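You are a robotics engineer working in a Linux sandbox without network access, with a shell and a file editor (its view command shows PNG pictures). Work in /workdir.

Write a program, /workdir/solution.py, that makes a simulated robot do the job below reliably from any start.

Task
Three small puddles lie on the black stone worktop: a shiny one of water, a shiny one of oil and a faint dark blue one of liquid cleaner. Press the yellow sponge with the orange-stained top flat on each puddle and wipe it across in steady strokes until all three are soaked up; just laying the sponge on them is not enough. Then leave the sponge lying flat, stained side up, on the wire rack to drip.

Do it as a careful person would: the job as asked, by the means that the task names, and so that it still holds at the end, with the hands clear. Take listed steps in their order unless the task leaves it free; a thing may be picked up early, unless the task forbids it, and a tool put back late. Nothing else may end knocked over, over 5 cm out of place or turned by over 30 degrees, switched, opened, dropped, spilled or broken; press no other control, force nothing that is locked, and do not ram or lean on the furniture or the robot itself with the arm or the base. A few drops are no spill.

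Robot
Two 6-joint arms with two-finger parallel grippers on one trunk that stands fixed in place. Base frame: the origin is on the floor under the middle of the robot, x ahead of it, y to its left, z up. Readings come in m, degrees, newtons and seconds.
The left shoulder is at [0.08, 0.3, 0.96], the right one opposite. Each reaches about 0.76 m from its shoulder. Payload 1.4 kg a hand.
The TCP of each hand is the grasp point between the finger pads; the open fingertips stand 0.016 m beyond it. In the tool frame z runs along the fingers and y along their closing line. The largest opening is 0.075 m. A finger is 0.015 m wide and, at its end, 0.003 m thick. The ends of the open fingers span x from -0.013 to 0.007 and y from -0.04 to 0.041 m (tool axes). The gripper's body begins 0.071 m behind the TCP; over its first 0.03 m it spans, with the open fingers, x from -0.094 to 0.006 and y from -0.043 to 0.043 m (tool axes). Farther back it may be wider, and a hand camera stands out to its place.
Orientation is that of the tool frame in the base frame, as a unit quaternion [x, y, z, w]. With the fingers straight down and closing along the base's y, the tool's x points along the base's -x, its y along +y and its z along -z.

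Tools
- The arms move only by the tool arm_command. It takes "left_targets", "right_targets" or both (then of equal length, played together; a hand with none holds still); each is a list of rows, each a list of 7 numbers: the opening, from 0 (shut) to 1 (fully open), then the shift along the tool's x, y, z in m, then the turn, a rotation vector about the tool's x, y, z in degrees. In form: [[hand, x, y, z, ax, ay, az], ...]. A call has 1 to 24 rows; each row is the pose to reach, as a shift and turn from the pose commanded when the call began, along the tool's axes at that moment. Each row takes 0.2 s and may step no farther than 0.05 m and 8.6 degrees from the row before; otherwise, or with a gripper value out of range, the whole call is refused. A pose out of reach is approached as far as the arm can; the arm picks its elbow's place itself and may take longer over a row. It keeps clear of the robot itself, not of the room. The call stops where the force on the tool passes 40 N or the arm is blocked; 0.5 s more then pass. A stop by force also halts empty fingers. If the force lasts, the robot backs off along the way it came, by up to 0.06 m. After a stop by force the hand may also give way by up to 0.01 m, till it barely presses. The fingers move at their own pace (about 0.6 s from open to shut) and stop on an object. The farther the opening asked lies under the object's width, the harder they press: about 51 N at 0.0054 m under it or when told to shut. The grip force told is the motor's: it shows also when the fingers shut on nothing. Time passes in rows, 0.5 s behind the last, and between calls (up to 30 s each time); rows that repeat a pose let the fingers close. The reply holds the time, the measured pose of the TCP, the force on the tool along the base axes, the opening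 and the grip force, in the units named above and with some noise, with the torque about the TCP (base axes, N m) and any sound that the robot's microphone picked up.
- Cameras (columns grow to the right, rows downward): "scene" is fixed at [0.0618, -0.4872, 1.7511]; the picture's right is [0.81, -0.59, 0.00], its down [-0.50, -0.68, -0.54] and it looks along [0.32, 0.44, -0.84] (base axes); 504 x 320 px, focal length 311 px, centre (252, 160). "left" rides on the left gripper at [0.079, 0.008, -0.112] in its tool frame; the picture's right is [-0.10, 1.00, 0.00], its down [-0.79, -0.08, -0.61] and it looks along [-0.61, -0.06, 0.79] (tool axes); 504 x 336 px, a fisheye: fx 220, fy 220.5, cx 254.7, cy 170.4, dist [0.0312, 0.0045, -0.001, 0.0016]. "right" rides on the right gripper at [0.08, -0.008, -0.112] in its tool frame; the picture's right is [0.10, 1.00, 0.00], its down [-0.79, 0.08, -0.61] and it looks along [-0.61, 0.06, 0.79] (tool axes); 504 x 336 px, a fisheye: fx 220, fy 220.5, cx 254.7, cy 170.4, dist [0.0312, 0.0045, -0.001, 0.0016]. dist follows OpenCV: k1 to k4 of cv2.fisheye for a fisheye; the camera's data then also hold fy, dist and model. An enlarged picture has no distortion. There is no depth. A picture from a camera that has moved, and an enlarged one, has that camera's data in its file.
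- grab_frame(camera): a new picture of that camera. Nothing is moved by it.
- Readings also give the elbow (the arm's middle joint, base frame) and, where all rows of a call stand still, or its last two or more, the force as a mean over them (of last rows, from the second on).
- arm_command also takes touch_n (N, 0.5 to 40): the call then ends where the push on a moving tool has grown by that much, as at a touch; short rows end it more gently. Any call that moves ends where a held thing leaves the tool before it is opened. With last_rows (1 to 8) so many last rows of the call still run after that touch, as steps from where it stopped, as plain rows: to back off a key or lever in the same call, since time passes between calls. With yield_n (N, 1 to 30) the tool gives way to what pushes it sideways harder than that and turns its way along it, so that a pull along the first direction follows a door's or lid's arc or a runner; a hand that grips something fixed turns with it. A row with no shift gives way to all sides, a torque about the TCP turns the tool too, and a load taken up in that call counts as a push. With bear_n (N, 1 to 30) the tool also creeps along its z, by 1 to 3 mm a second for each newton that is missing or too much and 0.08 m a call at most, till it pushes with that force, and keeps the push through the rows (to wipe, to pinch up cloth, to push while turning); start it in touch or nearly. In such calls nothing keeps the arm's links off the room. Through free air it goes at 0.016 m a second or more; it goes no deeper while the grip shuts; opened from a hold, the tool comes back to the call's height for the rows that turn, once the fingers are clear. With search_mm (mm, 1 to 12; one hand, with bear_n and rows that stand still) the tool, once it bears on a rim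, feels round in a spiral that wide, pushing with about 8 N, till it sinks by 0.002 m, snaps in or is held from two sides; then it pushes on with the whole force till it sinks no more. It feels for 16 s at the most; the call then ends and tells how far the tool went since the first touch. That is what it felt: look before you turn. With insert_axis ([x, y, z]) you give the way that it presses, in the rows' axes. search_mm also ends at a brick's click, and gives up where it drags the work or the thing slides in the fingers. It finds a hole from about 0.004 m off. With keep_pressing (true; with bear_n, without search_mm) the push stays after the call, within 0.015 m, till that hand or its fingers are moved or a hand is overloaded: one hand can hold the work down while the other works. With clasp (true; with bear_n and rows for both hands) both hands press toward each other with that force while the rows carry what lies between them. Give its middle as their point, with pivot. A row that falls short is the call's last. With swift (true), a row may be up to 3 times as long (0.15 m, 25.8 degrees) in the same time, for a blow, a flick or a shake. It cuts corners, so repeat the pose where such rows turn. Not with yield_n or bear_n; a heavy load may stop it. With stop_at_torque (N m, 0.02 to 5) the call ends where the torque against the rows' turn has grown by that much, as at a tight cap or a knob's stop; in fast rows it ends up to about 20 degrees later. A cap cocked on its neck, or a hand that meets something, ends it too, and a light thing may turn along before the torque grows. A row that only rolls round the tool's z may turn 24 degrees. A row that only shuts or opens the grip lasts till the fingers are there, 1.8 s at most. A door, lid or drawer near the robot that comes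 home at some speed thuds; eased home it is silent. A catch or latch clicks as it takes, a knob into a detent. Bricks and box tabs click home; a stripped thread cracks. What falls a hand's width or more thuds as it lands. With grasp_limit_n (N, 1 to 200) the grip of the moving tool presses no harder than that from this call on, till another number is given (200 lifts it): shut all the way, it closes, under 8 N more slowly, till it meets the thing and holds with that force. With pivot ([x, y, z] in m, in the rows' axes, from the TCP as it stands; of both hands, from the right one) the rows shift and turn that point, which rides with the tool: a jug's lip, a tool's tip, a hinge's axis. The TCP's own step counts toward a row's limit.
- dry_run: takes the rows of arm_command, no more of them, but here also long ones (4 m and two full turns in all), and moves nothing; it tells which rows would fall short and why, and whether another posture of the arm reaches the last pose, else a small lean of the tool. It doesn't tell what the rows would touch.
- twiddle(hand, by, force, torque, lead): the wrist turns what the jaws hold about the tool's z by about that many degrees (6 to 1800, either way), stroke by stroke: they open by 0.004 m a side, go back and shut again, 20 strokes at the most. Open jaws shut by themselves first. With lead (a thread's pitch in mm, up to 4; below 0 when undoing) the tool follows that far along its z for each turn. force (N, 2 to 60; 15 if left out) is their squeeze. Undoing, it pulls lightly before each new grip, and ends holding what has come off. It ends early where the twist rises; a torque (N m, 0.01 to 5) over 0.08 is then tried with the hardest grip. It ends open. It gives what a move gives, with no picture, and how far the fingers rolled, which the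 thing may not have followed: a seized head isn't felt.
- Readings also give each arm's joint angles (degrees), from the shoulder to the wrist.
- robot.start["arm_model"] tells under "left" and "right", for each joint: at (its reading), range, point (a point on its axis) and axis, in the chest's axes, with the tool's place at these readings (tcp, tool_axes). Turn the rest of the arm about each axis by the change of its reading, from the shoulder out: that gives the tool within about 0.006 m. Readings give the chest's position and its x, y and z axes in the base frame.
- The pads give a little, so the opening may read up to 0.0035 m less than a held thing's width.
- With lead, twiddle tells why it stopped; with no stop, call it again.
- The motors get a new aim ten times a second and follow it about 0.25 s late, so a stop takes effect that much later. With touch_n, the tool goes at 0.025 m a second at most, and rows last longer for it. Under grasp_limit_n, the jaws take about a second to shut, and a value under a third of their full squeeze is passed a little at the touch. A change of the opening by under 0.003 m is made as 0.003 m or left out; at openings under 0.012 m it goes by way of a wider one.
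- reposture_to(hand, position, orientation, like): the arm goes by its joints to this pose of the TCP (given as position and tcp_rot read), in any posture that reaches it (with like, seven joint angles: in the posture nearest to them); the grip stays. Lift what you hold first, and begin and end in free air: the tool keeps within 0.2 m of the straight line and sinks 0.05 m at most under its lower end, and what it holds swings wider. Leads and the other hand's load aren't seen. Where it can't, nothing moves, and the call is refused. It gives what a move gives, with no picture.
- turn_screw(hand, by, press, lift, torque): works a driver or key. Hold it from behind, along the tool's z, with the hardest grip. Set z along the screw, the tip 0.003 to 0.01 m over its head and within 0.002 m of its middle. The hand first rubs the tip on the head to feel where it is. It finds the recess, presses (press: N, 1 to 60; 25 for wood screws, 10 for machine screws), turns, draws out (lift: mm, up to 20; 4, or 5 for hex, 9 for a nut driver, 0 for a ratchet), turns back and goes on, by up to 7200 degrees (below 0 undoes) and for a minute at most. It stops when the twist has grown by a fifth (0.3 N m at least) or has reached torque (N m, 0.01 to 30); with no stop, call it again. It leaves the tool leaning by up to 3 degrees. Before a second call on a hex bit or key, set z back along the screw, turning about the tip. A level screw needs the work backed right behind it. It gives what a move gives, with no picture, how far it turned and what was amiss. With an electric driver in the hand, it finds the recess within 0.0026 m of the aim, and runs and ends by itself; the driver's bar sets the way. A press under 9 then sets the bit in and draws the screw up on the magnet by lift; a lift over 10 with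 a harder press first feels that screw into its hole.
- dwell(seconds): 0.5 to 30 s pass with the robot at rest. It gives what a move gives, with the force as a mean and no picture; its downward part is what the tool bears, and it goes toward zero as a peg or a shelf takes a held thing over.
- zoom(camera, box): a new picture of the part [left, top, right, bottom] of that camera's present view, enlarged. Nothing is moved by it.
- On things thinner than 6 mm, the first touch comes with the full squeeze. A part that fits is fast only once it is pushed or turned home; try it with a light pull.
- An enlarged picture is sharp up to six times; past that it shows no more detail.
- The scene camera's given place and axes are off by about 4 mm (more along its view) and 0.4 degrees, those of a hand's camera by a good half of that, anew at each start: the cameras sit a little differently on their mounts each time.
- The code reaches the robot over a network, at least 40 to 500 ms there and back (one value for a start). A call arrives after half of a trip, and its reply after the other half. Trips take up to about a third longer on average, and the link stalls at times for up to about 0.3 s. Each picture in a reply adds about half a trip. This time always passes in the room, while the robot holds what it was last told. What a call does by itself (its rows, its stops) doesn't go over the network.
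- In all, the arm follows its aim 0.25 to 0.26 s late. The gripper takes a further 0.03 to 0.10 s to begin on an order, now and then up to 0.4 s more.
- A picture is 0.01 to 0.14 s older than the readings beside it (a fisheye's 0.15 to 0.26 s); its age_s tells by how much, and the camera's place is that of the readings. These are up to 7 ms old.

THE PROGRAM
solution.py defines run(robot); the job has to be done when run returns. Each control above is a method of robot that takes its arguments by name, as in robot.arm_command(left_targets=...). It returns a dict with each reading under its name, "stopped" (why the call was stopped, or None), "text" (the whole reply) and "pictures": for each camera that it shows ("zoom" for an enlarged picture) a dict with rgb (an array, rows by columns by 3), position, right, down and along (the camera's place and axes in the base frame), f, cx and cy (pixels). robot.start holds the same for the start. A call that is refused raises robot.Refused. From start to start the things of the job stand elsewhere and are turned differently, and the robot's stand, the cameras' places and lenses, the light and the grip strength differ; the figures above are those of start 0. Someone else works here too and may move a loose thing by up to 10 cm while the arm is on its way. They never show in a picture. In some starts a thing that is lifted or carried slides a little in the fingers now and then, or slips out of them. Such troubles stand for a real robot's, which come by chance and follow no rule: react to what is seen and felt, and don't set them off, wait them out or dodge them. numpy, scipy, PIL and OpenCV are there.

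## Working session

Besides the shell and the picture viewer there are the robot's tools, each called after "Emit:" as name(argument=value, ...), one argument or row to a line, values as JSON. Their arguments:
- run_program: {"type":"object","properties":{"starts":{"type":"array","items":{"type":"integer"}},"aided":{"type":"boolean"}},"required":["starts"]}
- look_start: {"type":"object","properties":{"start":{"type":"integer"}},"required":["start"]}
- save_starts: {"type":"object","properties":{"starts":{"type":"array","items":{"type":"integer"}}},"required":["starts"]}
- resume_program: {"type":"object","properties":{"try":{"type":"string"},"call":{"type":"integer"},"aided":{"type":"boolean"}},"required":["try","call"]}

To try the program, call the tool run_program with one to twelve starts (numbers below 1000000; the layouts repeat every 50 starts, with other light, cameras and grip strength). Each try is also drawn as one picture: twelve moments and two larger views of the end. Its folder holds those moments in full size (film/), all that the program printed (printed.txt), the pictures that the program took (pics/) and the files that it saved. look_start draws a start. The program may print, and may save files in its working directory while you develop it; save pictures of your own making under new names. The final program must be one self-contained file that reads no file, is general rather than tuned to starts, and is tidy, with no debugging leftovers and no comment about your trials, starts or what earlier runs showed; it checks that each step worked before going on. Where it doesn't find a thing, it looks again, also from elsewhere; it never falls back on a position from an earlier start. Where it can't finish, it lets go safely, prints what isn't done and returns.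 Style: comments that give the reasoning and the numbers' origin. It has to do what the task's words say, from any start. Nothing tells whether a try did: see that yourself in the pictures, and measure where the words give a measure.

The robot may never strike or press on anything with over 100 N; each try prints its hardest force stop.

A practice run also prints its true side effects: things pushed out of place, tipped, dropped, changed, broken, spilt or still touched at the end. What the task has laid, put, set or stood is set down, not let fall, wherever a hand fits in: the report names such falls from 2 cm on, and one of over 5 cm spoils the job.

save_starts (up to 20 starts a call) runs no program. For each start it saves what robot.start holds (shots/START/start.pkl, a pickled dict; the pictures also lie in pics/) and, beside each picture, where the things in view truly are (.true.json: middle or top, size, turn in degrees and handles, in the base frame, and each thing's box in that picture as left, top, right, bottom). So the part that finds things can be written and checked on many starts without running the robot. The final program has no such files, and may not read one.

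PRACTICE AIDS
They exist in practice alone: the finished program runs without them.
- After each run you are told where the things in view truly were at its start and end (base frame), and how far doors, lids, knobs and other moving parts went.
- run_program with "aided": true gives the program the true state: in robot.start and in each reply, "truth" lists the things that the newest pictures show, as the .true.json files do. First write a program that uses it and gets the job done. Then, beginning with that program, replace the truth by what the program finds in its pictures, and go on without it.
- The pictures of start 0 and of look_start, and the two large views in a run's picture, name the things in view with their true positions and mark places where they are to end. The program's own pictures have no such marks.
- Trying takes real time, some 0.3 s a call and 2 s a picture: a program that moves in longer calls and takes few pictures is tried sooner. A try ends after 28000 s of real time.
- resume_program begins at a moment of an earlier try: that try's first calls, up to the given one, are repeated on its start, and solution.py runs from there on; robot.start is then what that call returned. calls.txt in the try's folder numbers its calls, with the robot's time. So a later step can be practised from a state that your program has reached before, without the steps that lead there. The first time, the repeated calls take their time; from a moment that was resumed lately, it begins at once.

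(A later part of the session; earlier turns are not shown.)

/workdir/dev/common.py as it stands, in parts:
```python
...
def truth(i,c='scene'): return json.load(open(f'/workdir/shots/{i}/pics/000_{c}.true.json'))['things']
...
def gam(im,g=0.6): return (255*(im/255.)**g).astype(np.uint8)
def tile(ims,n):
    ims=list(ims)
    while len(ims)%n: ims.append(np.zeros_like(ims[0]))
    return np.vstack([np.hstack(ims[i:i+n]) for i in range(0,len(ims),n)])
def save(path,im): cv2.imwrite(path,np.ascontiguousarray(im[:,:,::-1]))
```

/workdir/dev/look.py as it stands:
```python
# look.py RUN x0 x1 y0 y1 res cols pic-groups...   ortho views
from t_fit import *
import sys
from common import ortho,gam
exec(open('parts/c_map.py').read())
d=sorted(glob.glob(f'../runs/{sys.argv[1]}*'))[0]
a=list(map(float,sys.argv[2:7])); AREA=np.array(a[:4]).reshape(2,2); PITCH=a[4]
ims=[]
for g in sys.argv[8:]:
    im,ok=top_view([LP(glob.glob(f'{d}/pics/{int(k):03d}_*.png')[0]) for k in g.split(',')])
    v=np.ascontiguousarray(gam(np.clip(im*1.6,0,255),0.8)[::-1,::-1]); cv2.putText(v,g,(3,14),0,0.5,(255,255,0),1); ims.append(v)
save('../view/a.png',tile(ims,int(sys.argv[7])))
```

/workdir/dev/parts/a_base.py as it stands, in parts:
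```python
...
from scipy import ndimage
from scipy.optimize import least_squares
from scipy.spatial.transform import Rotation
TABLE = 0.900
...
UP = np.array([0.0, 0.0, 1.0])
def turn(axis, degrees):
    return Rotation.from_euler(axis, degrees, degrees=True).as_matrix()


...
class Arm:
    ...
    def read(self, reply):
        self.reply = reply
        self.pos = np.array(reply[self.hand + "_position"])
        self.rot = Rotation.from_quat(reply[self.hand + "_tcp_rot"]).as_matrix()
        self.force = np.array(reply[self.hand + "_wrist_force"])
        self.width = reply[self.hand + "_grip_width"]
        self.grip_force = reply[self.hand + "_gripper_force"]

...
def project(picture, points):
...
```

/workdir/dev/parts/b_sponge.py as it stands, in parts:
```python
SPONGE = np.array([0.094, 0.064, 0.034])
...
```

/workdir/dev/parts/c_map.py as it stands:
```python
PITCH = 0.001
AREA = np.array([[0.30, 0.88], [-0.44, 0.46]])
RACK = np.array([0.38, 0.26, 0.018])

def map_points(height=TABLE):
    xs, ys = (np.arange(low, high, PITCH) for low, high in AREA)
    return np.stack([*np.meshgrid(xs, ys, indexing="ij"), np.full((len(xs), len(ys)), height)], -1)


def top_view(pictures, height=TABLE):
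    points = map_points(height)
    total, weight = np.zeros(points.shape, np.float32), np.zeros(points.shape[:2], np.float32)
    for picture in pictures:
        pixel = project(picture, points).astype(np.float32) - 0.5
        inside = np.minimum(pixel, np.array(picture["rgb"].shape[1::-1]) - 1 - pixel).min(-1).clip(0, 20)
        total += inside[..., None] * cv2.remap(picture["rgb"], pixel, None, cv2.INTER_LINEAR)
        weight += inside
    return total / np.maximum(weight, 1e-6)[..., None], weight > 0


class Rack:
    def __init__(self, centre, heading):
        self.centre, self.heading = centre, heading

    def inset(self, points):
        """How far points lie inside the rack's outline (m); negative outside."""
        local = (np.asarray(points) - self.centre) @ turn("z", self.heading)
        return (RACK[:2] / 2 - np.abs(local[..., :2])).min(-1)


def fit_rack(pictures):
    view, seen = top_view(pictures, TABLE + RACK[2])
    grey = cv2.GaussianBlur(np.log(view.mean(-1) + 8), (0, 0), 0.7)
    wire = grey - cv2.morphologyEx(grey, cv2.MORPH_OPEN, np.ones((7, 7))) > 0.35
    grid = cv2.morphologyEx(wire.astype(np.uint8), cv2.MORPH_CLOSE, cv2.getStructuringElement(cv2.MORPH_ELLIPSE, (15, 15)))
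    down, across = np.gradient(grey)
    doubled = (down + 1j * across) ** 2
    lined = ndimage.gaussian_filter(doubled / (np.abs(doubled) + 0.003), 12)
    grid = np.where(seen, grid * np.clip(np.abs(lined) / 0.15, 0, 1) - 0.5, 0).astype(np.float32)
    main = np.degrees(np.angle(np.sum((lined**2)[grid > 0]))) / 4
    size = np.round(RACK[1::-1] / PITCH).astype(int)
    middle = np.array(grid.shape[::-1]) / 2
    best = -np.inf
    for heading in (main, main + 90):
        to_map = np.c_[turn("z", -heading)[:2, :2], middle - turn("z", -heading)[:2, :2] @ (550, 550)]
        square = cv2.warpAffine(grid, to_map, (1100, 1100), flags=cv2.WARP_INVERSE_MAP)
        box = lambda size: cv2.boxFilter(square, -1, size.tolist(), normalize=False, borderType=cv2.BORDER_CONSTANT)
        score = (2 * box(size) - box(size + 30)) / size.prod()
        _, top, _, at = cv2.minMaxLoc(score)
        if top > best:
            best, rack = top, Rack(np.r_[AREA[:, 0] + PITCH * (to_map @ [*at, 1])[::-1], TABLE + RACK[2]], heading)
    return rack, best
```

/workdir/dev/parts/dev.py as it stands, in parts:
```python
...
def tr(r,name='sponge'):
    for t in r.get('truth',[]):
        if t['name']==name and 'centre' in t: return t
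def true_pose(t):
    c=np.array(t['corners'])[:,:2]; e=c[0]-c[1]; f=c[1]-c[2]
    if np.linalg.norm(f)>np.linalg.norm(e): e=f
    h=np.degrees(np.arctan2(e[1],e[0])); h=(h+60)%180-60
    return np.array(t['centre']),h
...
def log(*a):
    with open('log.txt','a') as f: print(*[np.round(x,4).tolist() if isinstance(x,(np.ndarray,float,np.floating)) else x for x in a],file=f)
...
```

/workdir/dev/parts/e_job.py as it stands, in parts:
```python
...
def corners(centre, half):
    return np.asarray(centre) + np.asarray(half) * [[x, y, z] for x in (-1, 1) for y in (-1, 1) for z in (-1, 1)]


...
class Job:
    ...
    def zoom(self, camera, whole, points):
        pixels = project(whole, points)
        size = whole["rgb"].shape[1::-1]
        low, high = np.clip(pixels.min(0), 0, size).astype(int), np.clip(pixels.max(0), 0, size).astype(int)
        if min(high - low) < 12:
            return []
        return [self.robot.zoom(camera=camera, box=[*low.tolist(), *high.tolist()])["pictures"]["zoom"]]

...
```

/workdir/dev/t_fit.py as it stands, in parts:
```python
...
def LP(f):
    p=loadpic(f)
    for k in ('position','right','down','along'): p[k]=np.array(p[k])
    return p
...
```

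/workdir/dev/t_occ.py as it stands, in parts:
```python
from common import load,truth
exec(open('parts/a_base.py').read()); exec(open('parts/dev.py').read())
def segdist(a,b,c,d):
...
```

```bash
cd /workdir/dev
cat > parts/d_puddle.py <<'E'


LIQUIDS = {"water": 0.12, "oil": 0.015, "cleaner": 0.12}


def circle(radius, count):
    a = 2 * np.pi * np.arange(count) / count
    return np.round(radius / PITCH * np.c_[np.cos(a), np.sin(a)]).astype(int)


class Spot:
    def __init__(self, view, liquid, score, cell):
        self.view, self.liquid, self.score, self.cell = view, liquid, score, cell
        self.inside, self.around = view.levels(liquid, cell)
        self.points = view.wet_points(liquid, cell, 0.6 * self.around + 0.4 * self.inside)
        self.centre = self.points.mean(0)


class View:
    def __init__(self, pictures, rack, sponge):
        rgb, seen = top_view(pictures)
        self.points = map_points()
        smooth = cv2.medianBlur(rgb.round().astype(np.uint8), 9).astype(np.float32)
        red, green, blue = np.moveaxis(np.log(cv2.GaussianBlur(smooth, (0, 0), 2) + 8), -1, 0)
        self.signs = {"water": (red + green + blue) / 3, "oil": (red + 2 * green) / 3 - blue, "cleaner": blue - red}
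        camera = pictures[0]["position"]
        for box in (rack.corners(), sponge):
            mirrored = box * [1, 1, -1] + 2 * TABLE * UP
            both = np.vstack([box, mirrored])
            flat = camera + (both - camera) * (TABLE - camera[2]) / (both[:, 2:] - camera[2])
            hull = cv2.convexHull(((flat[:, :2] - AREA[:, 0]) / PITCH)[:, ::-1].astype(np.int32))
            seen &= cv2.dilate(cv2.fillConvexPoly(np.zeros(seen.shape, np.uint8), hull, 1), np.ones((9, 9))) == 0
        self.seen = seen
        self.stone = seen & (self.signs["water"] < np.percentile(self.signs["water"][seen], 25) + 0.9)

    def samples(self, liquid, rows, cols):
        inner = np.vstack([circle(0.008, 6), circle(0.016, 10), circle(0.022, 14)])
        pad = 60
        take = lambda usable, spots: np.sort(np.pad(np.where(usable, self.signs[liquid], -9), pad, constant_values=-9)[
            np.add.outer(rows, spots[:, 0]) + pad, np.add.outer(cols, spots[:, 1]) + pad], -1)
        return take(self.stone, inner), take(self.stone, circle(0.052, 36))

    def levels(self, liquid, cell):
        return [np.median(values[values > -9]) for values in self.samples(liquid, *cell)]

    def wet_points(self, liquid, cell, level):
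        near = np.linalg.norm(self.points - self.points[cell], axis=-1) < 0.06
        wet = ndimage.binary_opening(near & self.stone & (self.signs[liquid] > level), np.ones((5, 5)))
        labels, count = ndimage.label(wet)
        if count == 0:
            return np.empty((0, 3))
        return self.points[labels == 1 + np.argmax(np.bincount(labels[wet] - 1))]

    def spots(self, liquid):
        rows, cols = np.mgrid[:self.stone.shape[0]:3, :self.stone.shape[1]:3]
        inside, around = self.samples(liquid, rows, cols)
        score = np.where(around[..., -18] > -9, inside[..., 7] - around[..., -5], -9)
        peaks = (score == ndimage.maximum_filter(score, 21)) & (score > LIQUIDS[liquid])
        return [Spot(self, liquid, s, (r, c)) for s, r, c in zip(score[peaks], rows[peaks], cols[peaks])]
E
python - <<'E'
s=open('parts/c_map.py').read()
s=s.replace('''    def inset(self''','''    def corners(self):
        return box_corners(self.centre - RACK[2] / 2 * UP, RACK / 2, self.heading)

    def inset(self''')
s=s.replace('''class Rack:''','''def box_corners(centre, half, heading=0):
    signs = np.array([[x, y, z] for x in (-1, 1) for y in (-1, 1) for z in (-1, 1)])
    return centre + (signs * half) @ turn("z", heading).T


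class Rack:''')
open('parts/c_map.py','w').write(s)
E
cat > t_pud.py <<'E'
from t_fit import *
import sys
from common import ortho,gam,truth
for f in ['c_map','d_puddle']: exec(open(f'parts/{f}.py').read())
NOM={'water':(0.453,-0.152),'oil':(0.452,-0.025),'cleaner':(0.592,-0.148)}
ims=[]
for d in sorted(glob.glob('../runs/010*'))+sorted(glob.glob('../runs/012*')):
    n=int(d.split('start')[1]); T=truth(n%50); rk=[t for t in T if 'rack' in t['name']][0]; c,h=true_pose(tr({'truth':T}))
    off=np.array(rk['top'][:2])-[0.6,0.16]; rack=Rack(np.array(rk['top']),rk['yaw'])
    z=sorted(glob.glob(d+'/pics/*zoom.png')); hand=sorted(glob.glob(d+'/pics/*right.png'))[1]
    for tag,fs in (('S',z[:6]),('H',[hand])):
        v=View([LP(f) for f in fs],rack,box_corners(c,SPONGE/2,h)); s=f'{n:3d} {tag}'
        im=gam(np.clip(top_view([LP(f) for f in fs])[0]*1.6,0,255),0.8); im[~v.stone]=im[~v.stone]//2+np.array([60,0,0],np.uint8)
        for k,col in zip(NOM,((255,255,255),(255,255,0),(0,255,255))):
            sp=v.spots(k); good=[p for p in sp if np.linalg.norm(p.centre[:2]-off-NOM[k])<0.035]; bad=[round(float(p.score),2) for p in sp if p not in good]
            g=max(good,key=lambda p:p.score) if good else None
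            s+=f' | {k[0]} '+(f'{g.score:.3f} {np.round(1000*(g.centre[:2]-off-NOM[k])).astype(int)} {np.round(1000*np.ptp(g.points,axis=0)[:2]).astype(int)}' if g else '---')+f' {sorted(bad)[::-1][:2]}'
            for p in sp:
                if len(p.points): cv2.polylines(im,[cv2.convexHull(((p.points[:,:2]-AREA[:,0])/PITCH)[:,::-1].astype(np.int32))],True,col,2)
        print(s); ims.append(cv2.resize(im[:480,60:620][::-1,::-1],None,fx=0.47,fy=0.47,interpolation=cv2.INTER_AREA))
save('../view/a.png',tile(ims,6))
E
python t_pud.py
```

```text
100 S | w 0.268 [  6 -16] [71 85] [0.64, 0.28] | o 0.037 [ 13 -14] [75 77] [0.46, 0.03] | c 0.299 [  7 -15] [76 96] [0.14]
100 H | w 0.330 [22 -8] [109  92] [0.51] | o 0.067 [24 -8] [68 68] [0.05, 0.03] | c --- [0.24, 0.18]
102 S | w 0.312 [-4  0] [74 89] [0.14, 0.12] | o 0.058 [-1 -3] [72 65] [] | c 0.313 [-1 -3] [76 85] []
102 H | w 0.341 [8 8] [110  91] [0.34] | o 0.046 [10  5] [75 59] [0.02, 0.02] | c 0.264 [18 17] [84 98] [0.21]
103 S | w 0.328 [ 0 -8] [77 88] [0.19, 0.16] | o 0.061 [ 6 -6] [69 86] [0.05, 0.04] | c 0.346 [ 2 -7] [76 94] []
103 H | w 0.282 [ 4 -3] [82 85] [] | o 0.042 [-2 -7] [93 84] [0.15, 0.03] | c 0.245 [ 9 14] [85 92] [0.23]
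105 S | w 0.334 [ -2 -11] [73 87] [0.29, 0.21] | o 0.064 [  3 -11] [68 84] [0.38, 0.02] | c 0.341 [-1 -9] [75 93] []
105 H | w 0.276 [15  6] [116  88] [0.17] | o 0.064 [17  5] [66 69] [0.24, 0.06] | c 0.244 [25  7] [85 93] [0.18]
106 S | w 0.350 [  6 -20] [75 87] [] | o 0.063 [  8 -26] [64 69] [0.02] | c 0.204 [  3 -19] [72 94] []
106 H | w 0.349 [ -9 -20] [93 86] [] | o 0.020 [ -5 -27] [87 77] [0.06, 0.02] | c 0.317 [-11 -16] [75 91] [0.22]
108 S | w --- [0.14, 0.12] | o 0.108 [-6  1] [57 79] [0.02] | c 0.378 [-3  1] [73 95] []
108 H | w 0.240 [-7 -9] [95 86] [] | o 0.057 [  3 -19] [75 91] [0.21] | c 0.272 [-5 -5] [79 92] [0.18]
109 S | w 0.395 [ -1 -10] [88 87] [0.14] | o 0.069 [  1 -16] [65 65] [] | c 0.348 [ 1 -5] [72 93] [0.13]
109 H | w 0.277 [-6  1] [79 90] [0.67, 0.36] | o 0.049 [10  2] [71 75] [0.32, 0.03] | c 0.312 [-8 -6] [74 95] [0.24]
113 S | w 0.340 [-14  -5] [90 86] [0.29] | o 0.073 [-12  -1] [58 80] [0.45, 0.03] | c 0.371 [-9 -3] [74 96] []
113 H | w 0.216 [ -7 -11] [102  97] [0.13] | o 0.049 [  7 -18] [81 98] [0.38] | c 0.332 [-10  -6] [73 92] [0.23]
116 S | w 0.327 [ -8 -14] [73 87] [0.23, 0.21] | o 0.059 [ -2 -15] [66 79] [] | c 0.357 [ -8 -15] [76 92] []
116 H | w 0.274 [-15   2] [81 87] [] | o 0.052 [-8  2] [62 73] [0.06, 0.03] | c 0.282 [-17   4] [73 87] [0.21]
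117 S | w 0.346 [ 4 -9] [74 87] [0.22, 0.21] | o 0.067 [  8 -10] [65 75] [0.05] | c 0.335 [  6 -10] [76 90] []
117 H | w --- [0.55, 0.33] | o --- [0.09] | c --- [0.13]
120 S | w 0.333 [-1 -8] [76 88] [0.27, 0.22] | o 0.050 [ 6 -8] [70 85] [] | c 0.335 [ 2 -9] [76 93] []
120 H | w 0.338 [ 0 -1] [105  90] [0.37] | o 0.052 [ 5 -1] [70 72] [0.04] | c 0.297 [8 1] [80 93] [0.2]
125 S | w 0.289 [-3 -1] [76 98] [0.35] | o 0.052 [ 1 -5] [70 85] [] | c 0.333 [-3 -3] [77 93] []
125 H | w 0.328 [3 6] [97 91] [0.35, 0.13] | o 0.044 [14  2] [70 69] [0.25, 0.03] | c 0.296 [6 0] [76 96] [0.25]
 34 S | w --- [] | o 0.072 [-1 -4] [71 80] [0.03, 0.03] | c 0.328 [ 4 -4] [63 94] []
 34 H | w 0.344 [-1 -7] [99 87] [0.26] | o 0.046 [ -1 -11] [69 80] [0.06] | c 0.299 [ 1 -3] [80 94] [0.22]
 46 S | w 0.339 [-7 -2] [75 86] [] | o 0.088 [-4 -4] [64 80] [] | c 0.366 [-7 -2] [74 95] []
 46 H | w 0.369 [-23 -19] [97 81] [] | o --- [0.06, 0.04] | c --- [0.27]
```

View /workdir/view/a.png

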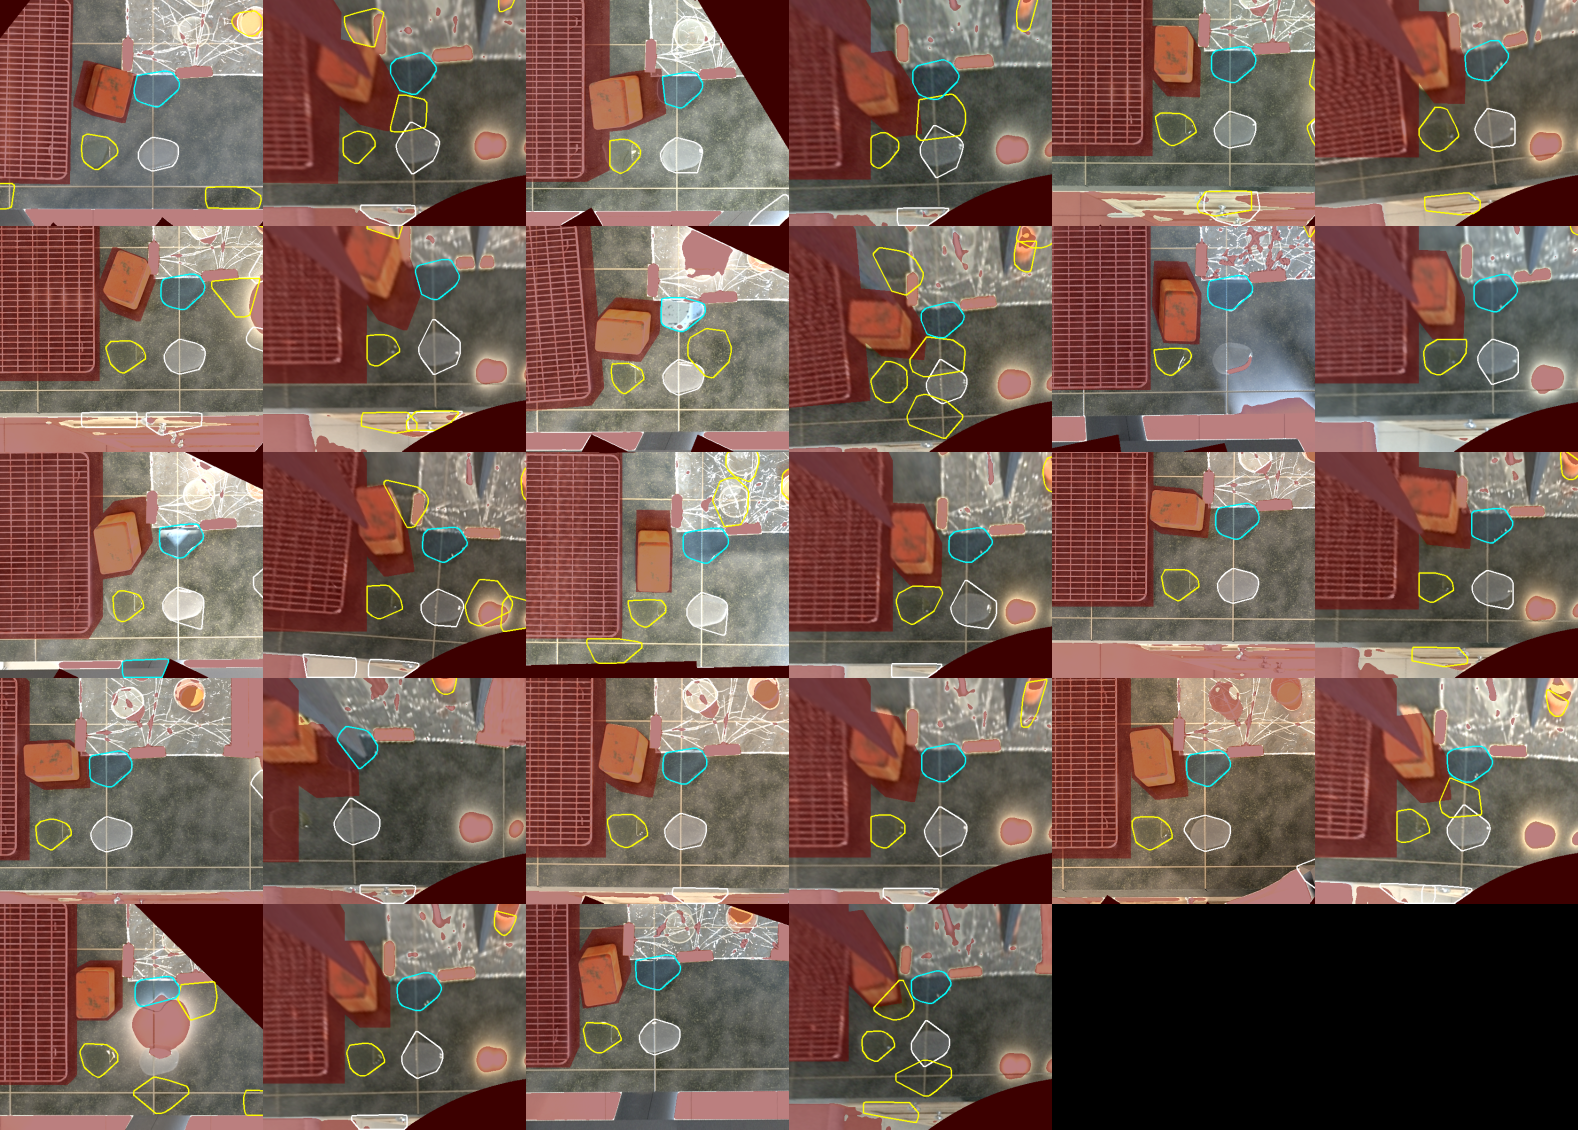

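```bash
cd /workdir/dev; python - <<'E'
s=open('parts/c_map.py').read()
a=s.index("def map_points"); b=s.index("def box_corners")
s=s[:a]+'''def map_points(height=TABLE):
    xs, ys = (np.arange(low, high, PITCH) for low, high in AREA)
    return np.stack([*np.meshgrid(xs, ys, indexing="ij"), np.full((len(xs), len(ys)), height)], -1)


def top_view(pictures, points):
    total, weight = np.zeros(points.shape, np.float32), np.zeros(points.shape[:2], np.float32)
    for picture in pictures:
        pixel = project(picture, points).astype(np.float32) - 0.5
        inside = np.minimum(pixel, np.array(picture["rgb"].shape[1::-1]) - 1 - pixel).min(-1).clip(0, 20)
        total += inside[..., None] * cv2.remap(picture["rgb"], pixel, None, cv2.INTER_LINEAR)
        weight += inside
    return total / np.maximum(weight, 1e-6)[..., None], weight > 0


def pattern(rgb, seen):
    grey = np.log(rgb.mean(-1) + 8)
    detail = cv2.GaussianBlur(grey, (0, 0), 3) - cv2.GaussianBlur(grey, (0, 0), 12)
    return np.tanh(detail / 0.1) * ndimage.binary_erosion(seen, iterations=12)


def aligned(pictures, reference):
    points = map_points()
    own = pattern(*top_view(pictures, points))
    camera = pictures[0]["position"]
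    wanted = (pattern(reference.rgb, reference.covered) * reference.stone)[::5, ::5]
    rays = points[::5, ::5][wanted != 0] - camera
    wanted = wanted[wanted != 0]

    def mismatch(error):
        turned = Rotation.from_rotvec(error, degrees=True).apply(rays)
        places = camera[:2] + turned[:, :2] * (TABLE - camera[2]) / turned[:, 2:]
        return -wanted @ ndimage.map_coordinates(own, ((places - AREA[:, 0]) / PITCH).T, order=1)

    coarse = min(([x, y, z] for x in range(-6, 7) for y in range(-6, 7) for z in (-4, 0, 4)), key=mismatch)
    error = minimize(mismatch, coarse, method="Nelder-Mead", options={"initial_simplex": coarse + np.eye(4, 3), "xatol": 0.05}).x
    back = Rotation.from_rotvec(-error, degrees=True)
    log("aligned", error, mismatch(error) / len(wanted), mismatch([0, 0, 0]) / len(wanted))  # DEV
    return [{**picture, **{axis: back.apply(np.array(picture[axis])) for axis in ("right", "down", "along")}} for picture in pictures]


'''+s[b:]
s=s.replace("top_view(pictures, TABLE + RACK[2])","top_view(pictures, map_points(TABLE + RACK[2]))")
open('parts/c_map.py','w').write(s)
s=open('parts/a_base.py').read()
s=s.replace("import least_squares","import least_squares, minimize")
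open('parts/a_base.py','w').write(s)
s=open('parts/d_puddle.py').read()
s=s.replace('''        rgb, seen = top_view(pictures)
        self.points = map_points()
''','''        self.points = map_points()
        self.rgb, self.covered = rgb, seen = top_view(pictures, self.points)
''').replace("seen &= cv2","seen = seen & (cv2").replace("np.ones((9, 9))) == 0","np.ones((9, 9))) == 0)")
s=s.replace('''        self.signs = {"water": (red + green + blue) / 3, "oil": (red + 2 * green) / 3 - blue,''','''        light = (red + green + blue) / 3
        self.signs = {"water": light, "oil": (red + 2 * green) / 3 - blue - DARK * light,''').replace("LIQUIDS =","DARK=0.1\nLIQUIDS =")
open('parts/d_puddle.py','w').write(s)
s=open('t_pud.py').read()
s=s.replace("('H',[hand])","('H',z[6:8])").replace("+sorted(glob.glob('../runs/012*'))","")
s=s.replace("v=View([LP(f) for f in fs],rack","ps=[LP(f) for f in fs]; ps=ps if tag=='S' else aligned(ps,v); v=View(ps,rack").replace("top_view([LP(f) for f in fs])[0]","v.rgb")
s=s.replace("ims=[]","ims=[]\ndef log(*a): print('      ',*[np.round(x,3) if not isinstance(x,str) else x for x in a])")
open('t_pud.py','w').write(s)
s=open('look.py').read()
s=s.replace("g.split(',')])","g.split(',')],map_points())"); open('look.py','w').write(s)
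E
time python t_pud.py
```

```text
100 S | w 0.268 [  6 -16] [71 85] [0.64, 0.28] | o 0.042 [ 11 -15] [68 75] [0.42, 0.04] | c 0.299 [  7 -15] [76 96] [0.14]
       aligned [-0.033 -3.071  1.112] -0.086 0.015
100 H | w 0.330 [  4 -15] [74 87] [0.14] | o 0.061 [  8 -20] [62 76] [0.02] | c 0.279 [  8 -15] [78 93] []
102 S | w 0.312 [-4  0] [74 89] [0.14, 0.12] | o 0.055 [-2 -3] [75 65] [] | c 0.313 [-1 -3] [76 85] []
       aligned [ 0.178 -2.173  1.777] -0.153 0.021
102 H | w 0.344 [-2 -1] [74 88] [0.19] | o 0.064 [ 2 -4] [70 78] [0.03, 0.02] | c 0.271 [-1  1] [76 93] []
103 S | w 0.328 [ 0 -8] [77 88] [0.19, 0.16] | o 0.078 [ 6 -7] [65 83] [0.02, 0.02] | c 0.346 [ 2 -7] [76 94] []
       aligned [-2.662 -1.499  5.026] -0.122 -0.029
103 H | w 0.268 [ 2 -8] [73 85] [0.2] | o 0.056 [  4 -13] [60 77] [0.03] | c 0.256 [ 2 -5] [76 92] []
105 S | w 0.334 [ -2 -11] [73 87] [0.29, 0.21] | o 0.072 [  4 -10] [66 93] [0.35, 0.02] | c 0.341 [-1 -9] [75 93] []
       aligned [ 1.938 -1.755  0.968] -0.127 -0.001
105 H | w 0.285 [-1 -9] [74 86] [0.2] | o 0.068 [  1 -14] [64 78] [0.02] | c 0.252 [ 0 -9] [76 92] []
106 S | w 0.350 [  6 -20] [75 87] [] | o 0.079 [  8 -25] [64 74] [0.04] | c 0.204 [  3 -19] [72 94] []
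       aligned [-0.87   0.749  2.882] -0.1 -0.005
106 H | w 0.348 [  3 -22] [76 89] [0.18] | o 0.053 [  8 -24] [69 82] [0.02, 0.02] | c 0.290 [  6 -21] [76 95] []
108 S | w --- [0.14, 0.12] | o 0.119 [-6  1] [55 79] [0.02] | c 0.378 [-3  1] [73 95] []
       aligned [-0.496 -0.002  0.002] -0.103 -0.078
108 H | w 0.260 [-5 -6] [74 86] [0.54, 0.23] | o 0.066 [-2 -9] [76 78] [] | c 0.264 [-3 -1] [76 93] []
109 S | w 0.395 [ -1 -10] [88 87] [0.14] | o 0.077 [  3 -15] [63 68] [0.02, 0.02] | c 0.348 [ 1 -5] [72 93] [0.13]
       aligned [ 3.493  1.706 -2.924] -0.111 -0.022
109 H | w 0.239 [-2 -9] [78 89] [] | o 0.054 [  2 -11] [67 80] [0.05] | c 0.286 [ 2 -6] [77 94] []
113 S | w 0.340 [-14  -5] [90 86] [0.29] | o 0.078 [-11  -1] [56 81] [0.39, 0.02] | c 0.371 [-9 -3] [74 96] []
       aligned [ 0.096  0.084 -0.734] -0.104 -0.088
113 H | w 0.190 [ -9 -11] [80 98] [] | o 0.057 [  1 -12] [83 92] [0.06, 0.03] | c 0.310 [-10  -2] [73 91] []
116 S | w 0.327 [ -8 -14] [73 87] [0.23, 0.21] | o 0.075 [ -1 -15] [66 92] [0.02, 0.02] | c 0.357 [ -8 -15] [76 92] []
       aligned [2.892 1.061 0.934] -0.128 0.006
116 H | w 0.275 [ -8 -14] [79 86] [0.28, 0.14] | o 0.068 [ -4 -18] [63 77] [0.03] | c 0.262 [ -7 -13] [75 92] []
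117 S | w 0.346 [ 4 -9] [74 87] [0.22, 0.21] | o 0.076 [  8 -11] [64 74] [0.03] | c 0.335 [  6 -10] [76 90] []
       aligned [ 3.213 -2.283  0.902] -0.111 0.005
117 H | w 0.318 [ 4 -8] [71 86] [0.14] | o 0.070 [  7 -16] [62 65] [0.07, 0.04] | c 0.140 [ 10 -10] [88 91] []
120 S | w 0.333 [-1 -8] [76 88] [0.27, 0.22] | o 0.055 [ 5 -9] [69 86] [] | c 0.335 [ 2 -9] [76 93] []
       aligned [ 0.557 -0.666  0.975] -0.109 -0.019
120 H | w 0.329 [-3 -8] [74 88] [0.16] | o 0.055 [  3 -11] [67 79] [0.02] | c 0.287 [ 2 -8] [78 94] []
125 S | w 0.289 [-3 -1] [76 98] [0.35] | o 0.057 [ 1 -5] [69 88] [0.02] | c 0.333 [-3 -3] [77 93] []
       aligned [ 2.899  0.353 -2.159] -0.125 -0.034
125 H | w 0.337 [-5 -5] [74 88] [0.21] | o 0.051 [-1 -9] [69 86] [0.02] | c 0.299 [-2 -3] [77 93] []
real	0m15.378s
user	0m14.848s
sys	0m0.851s
```

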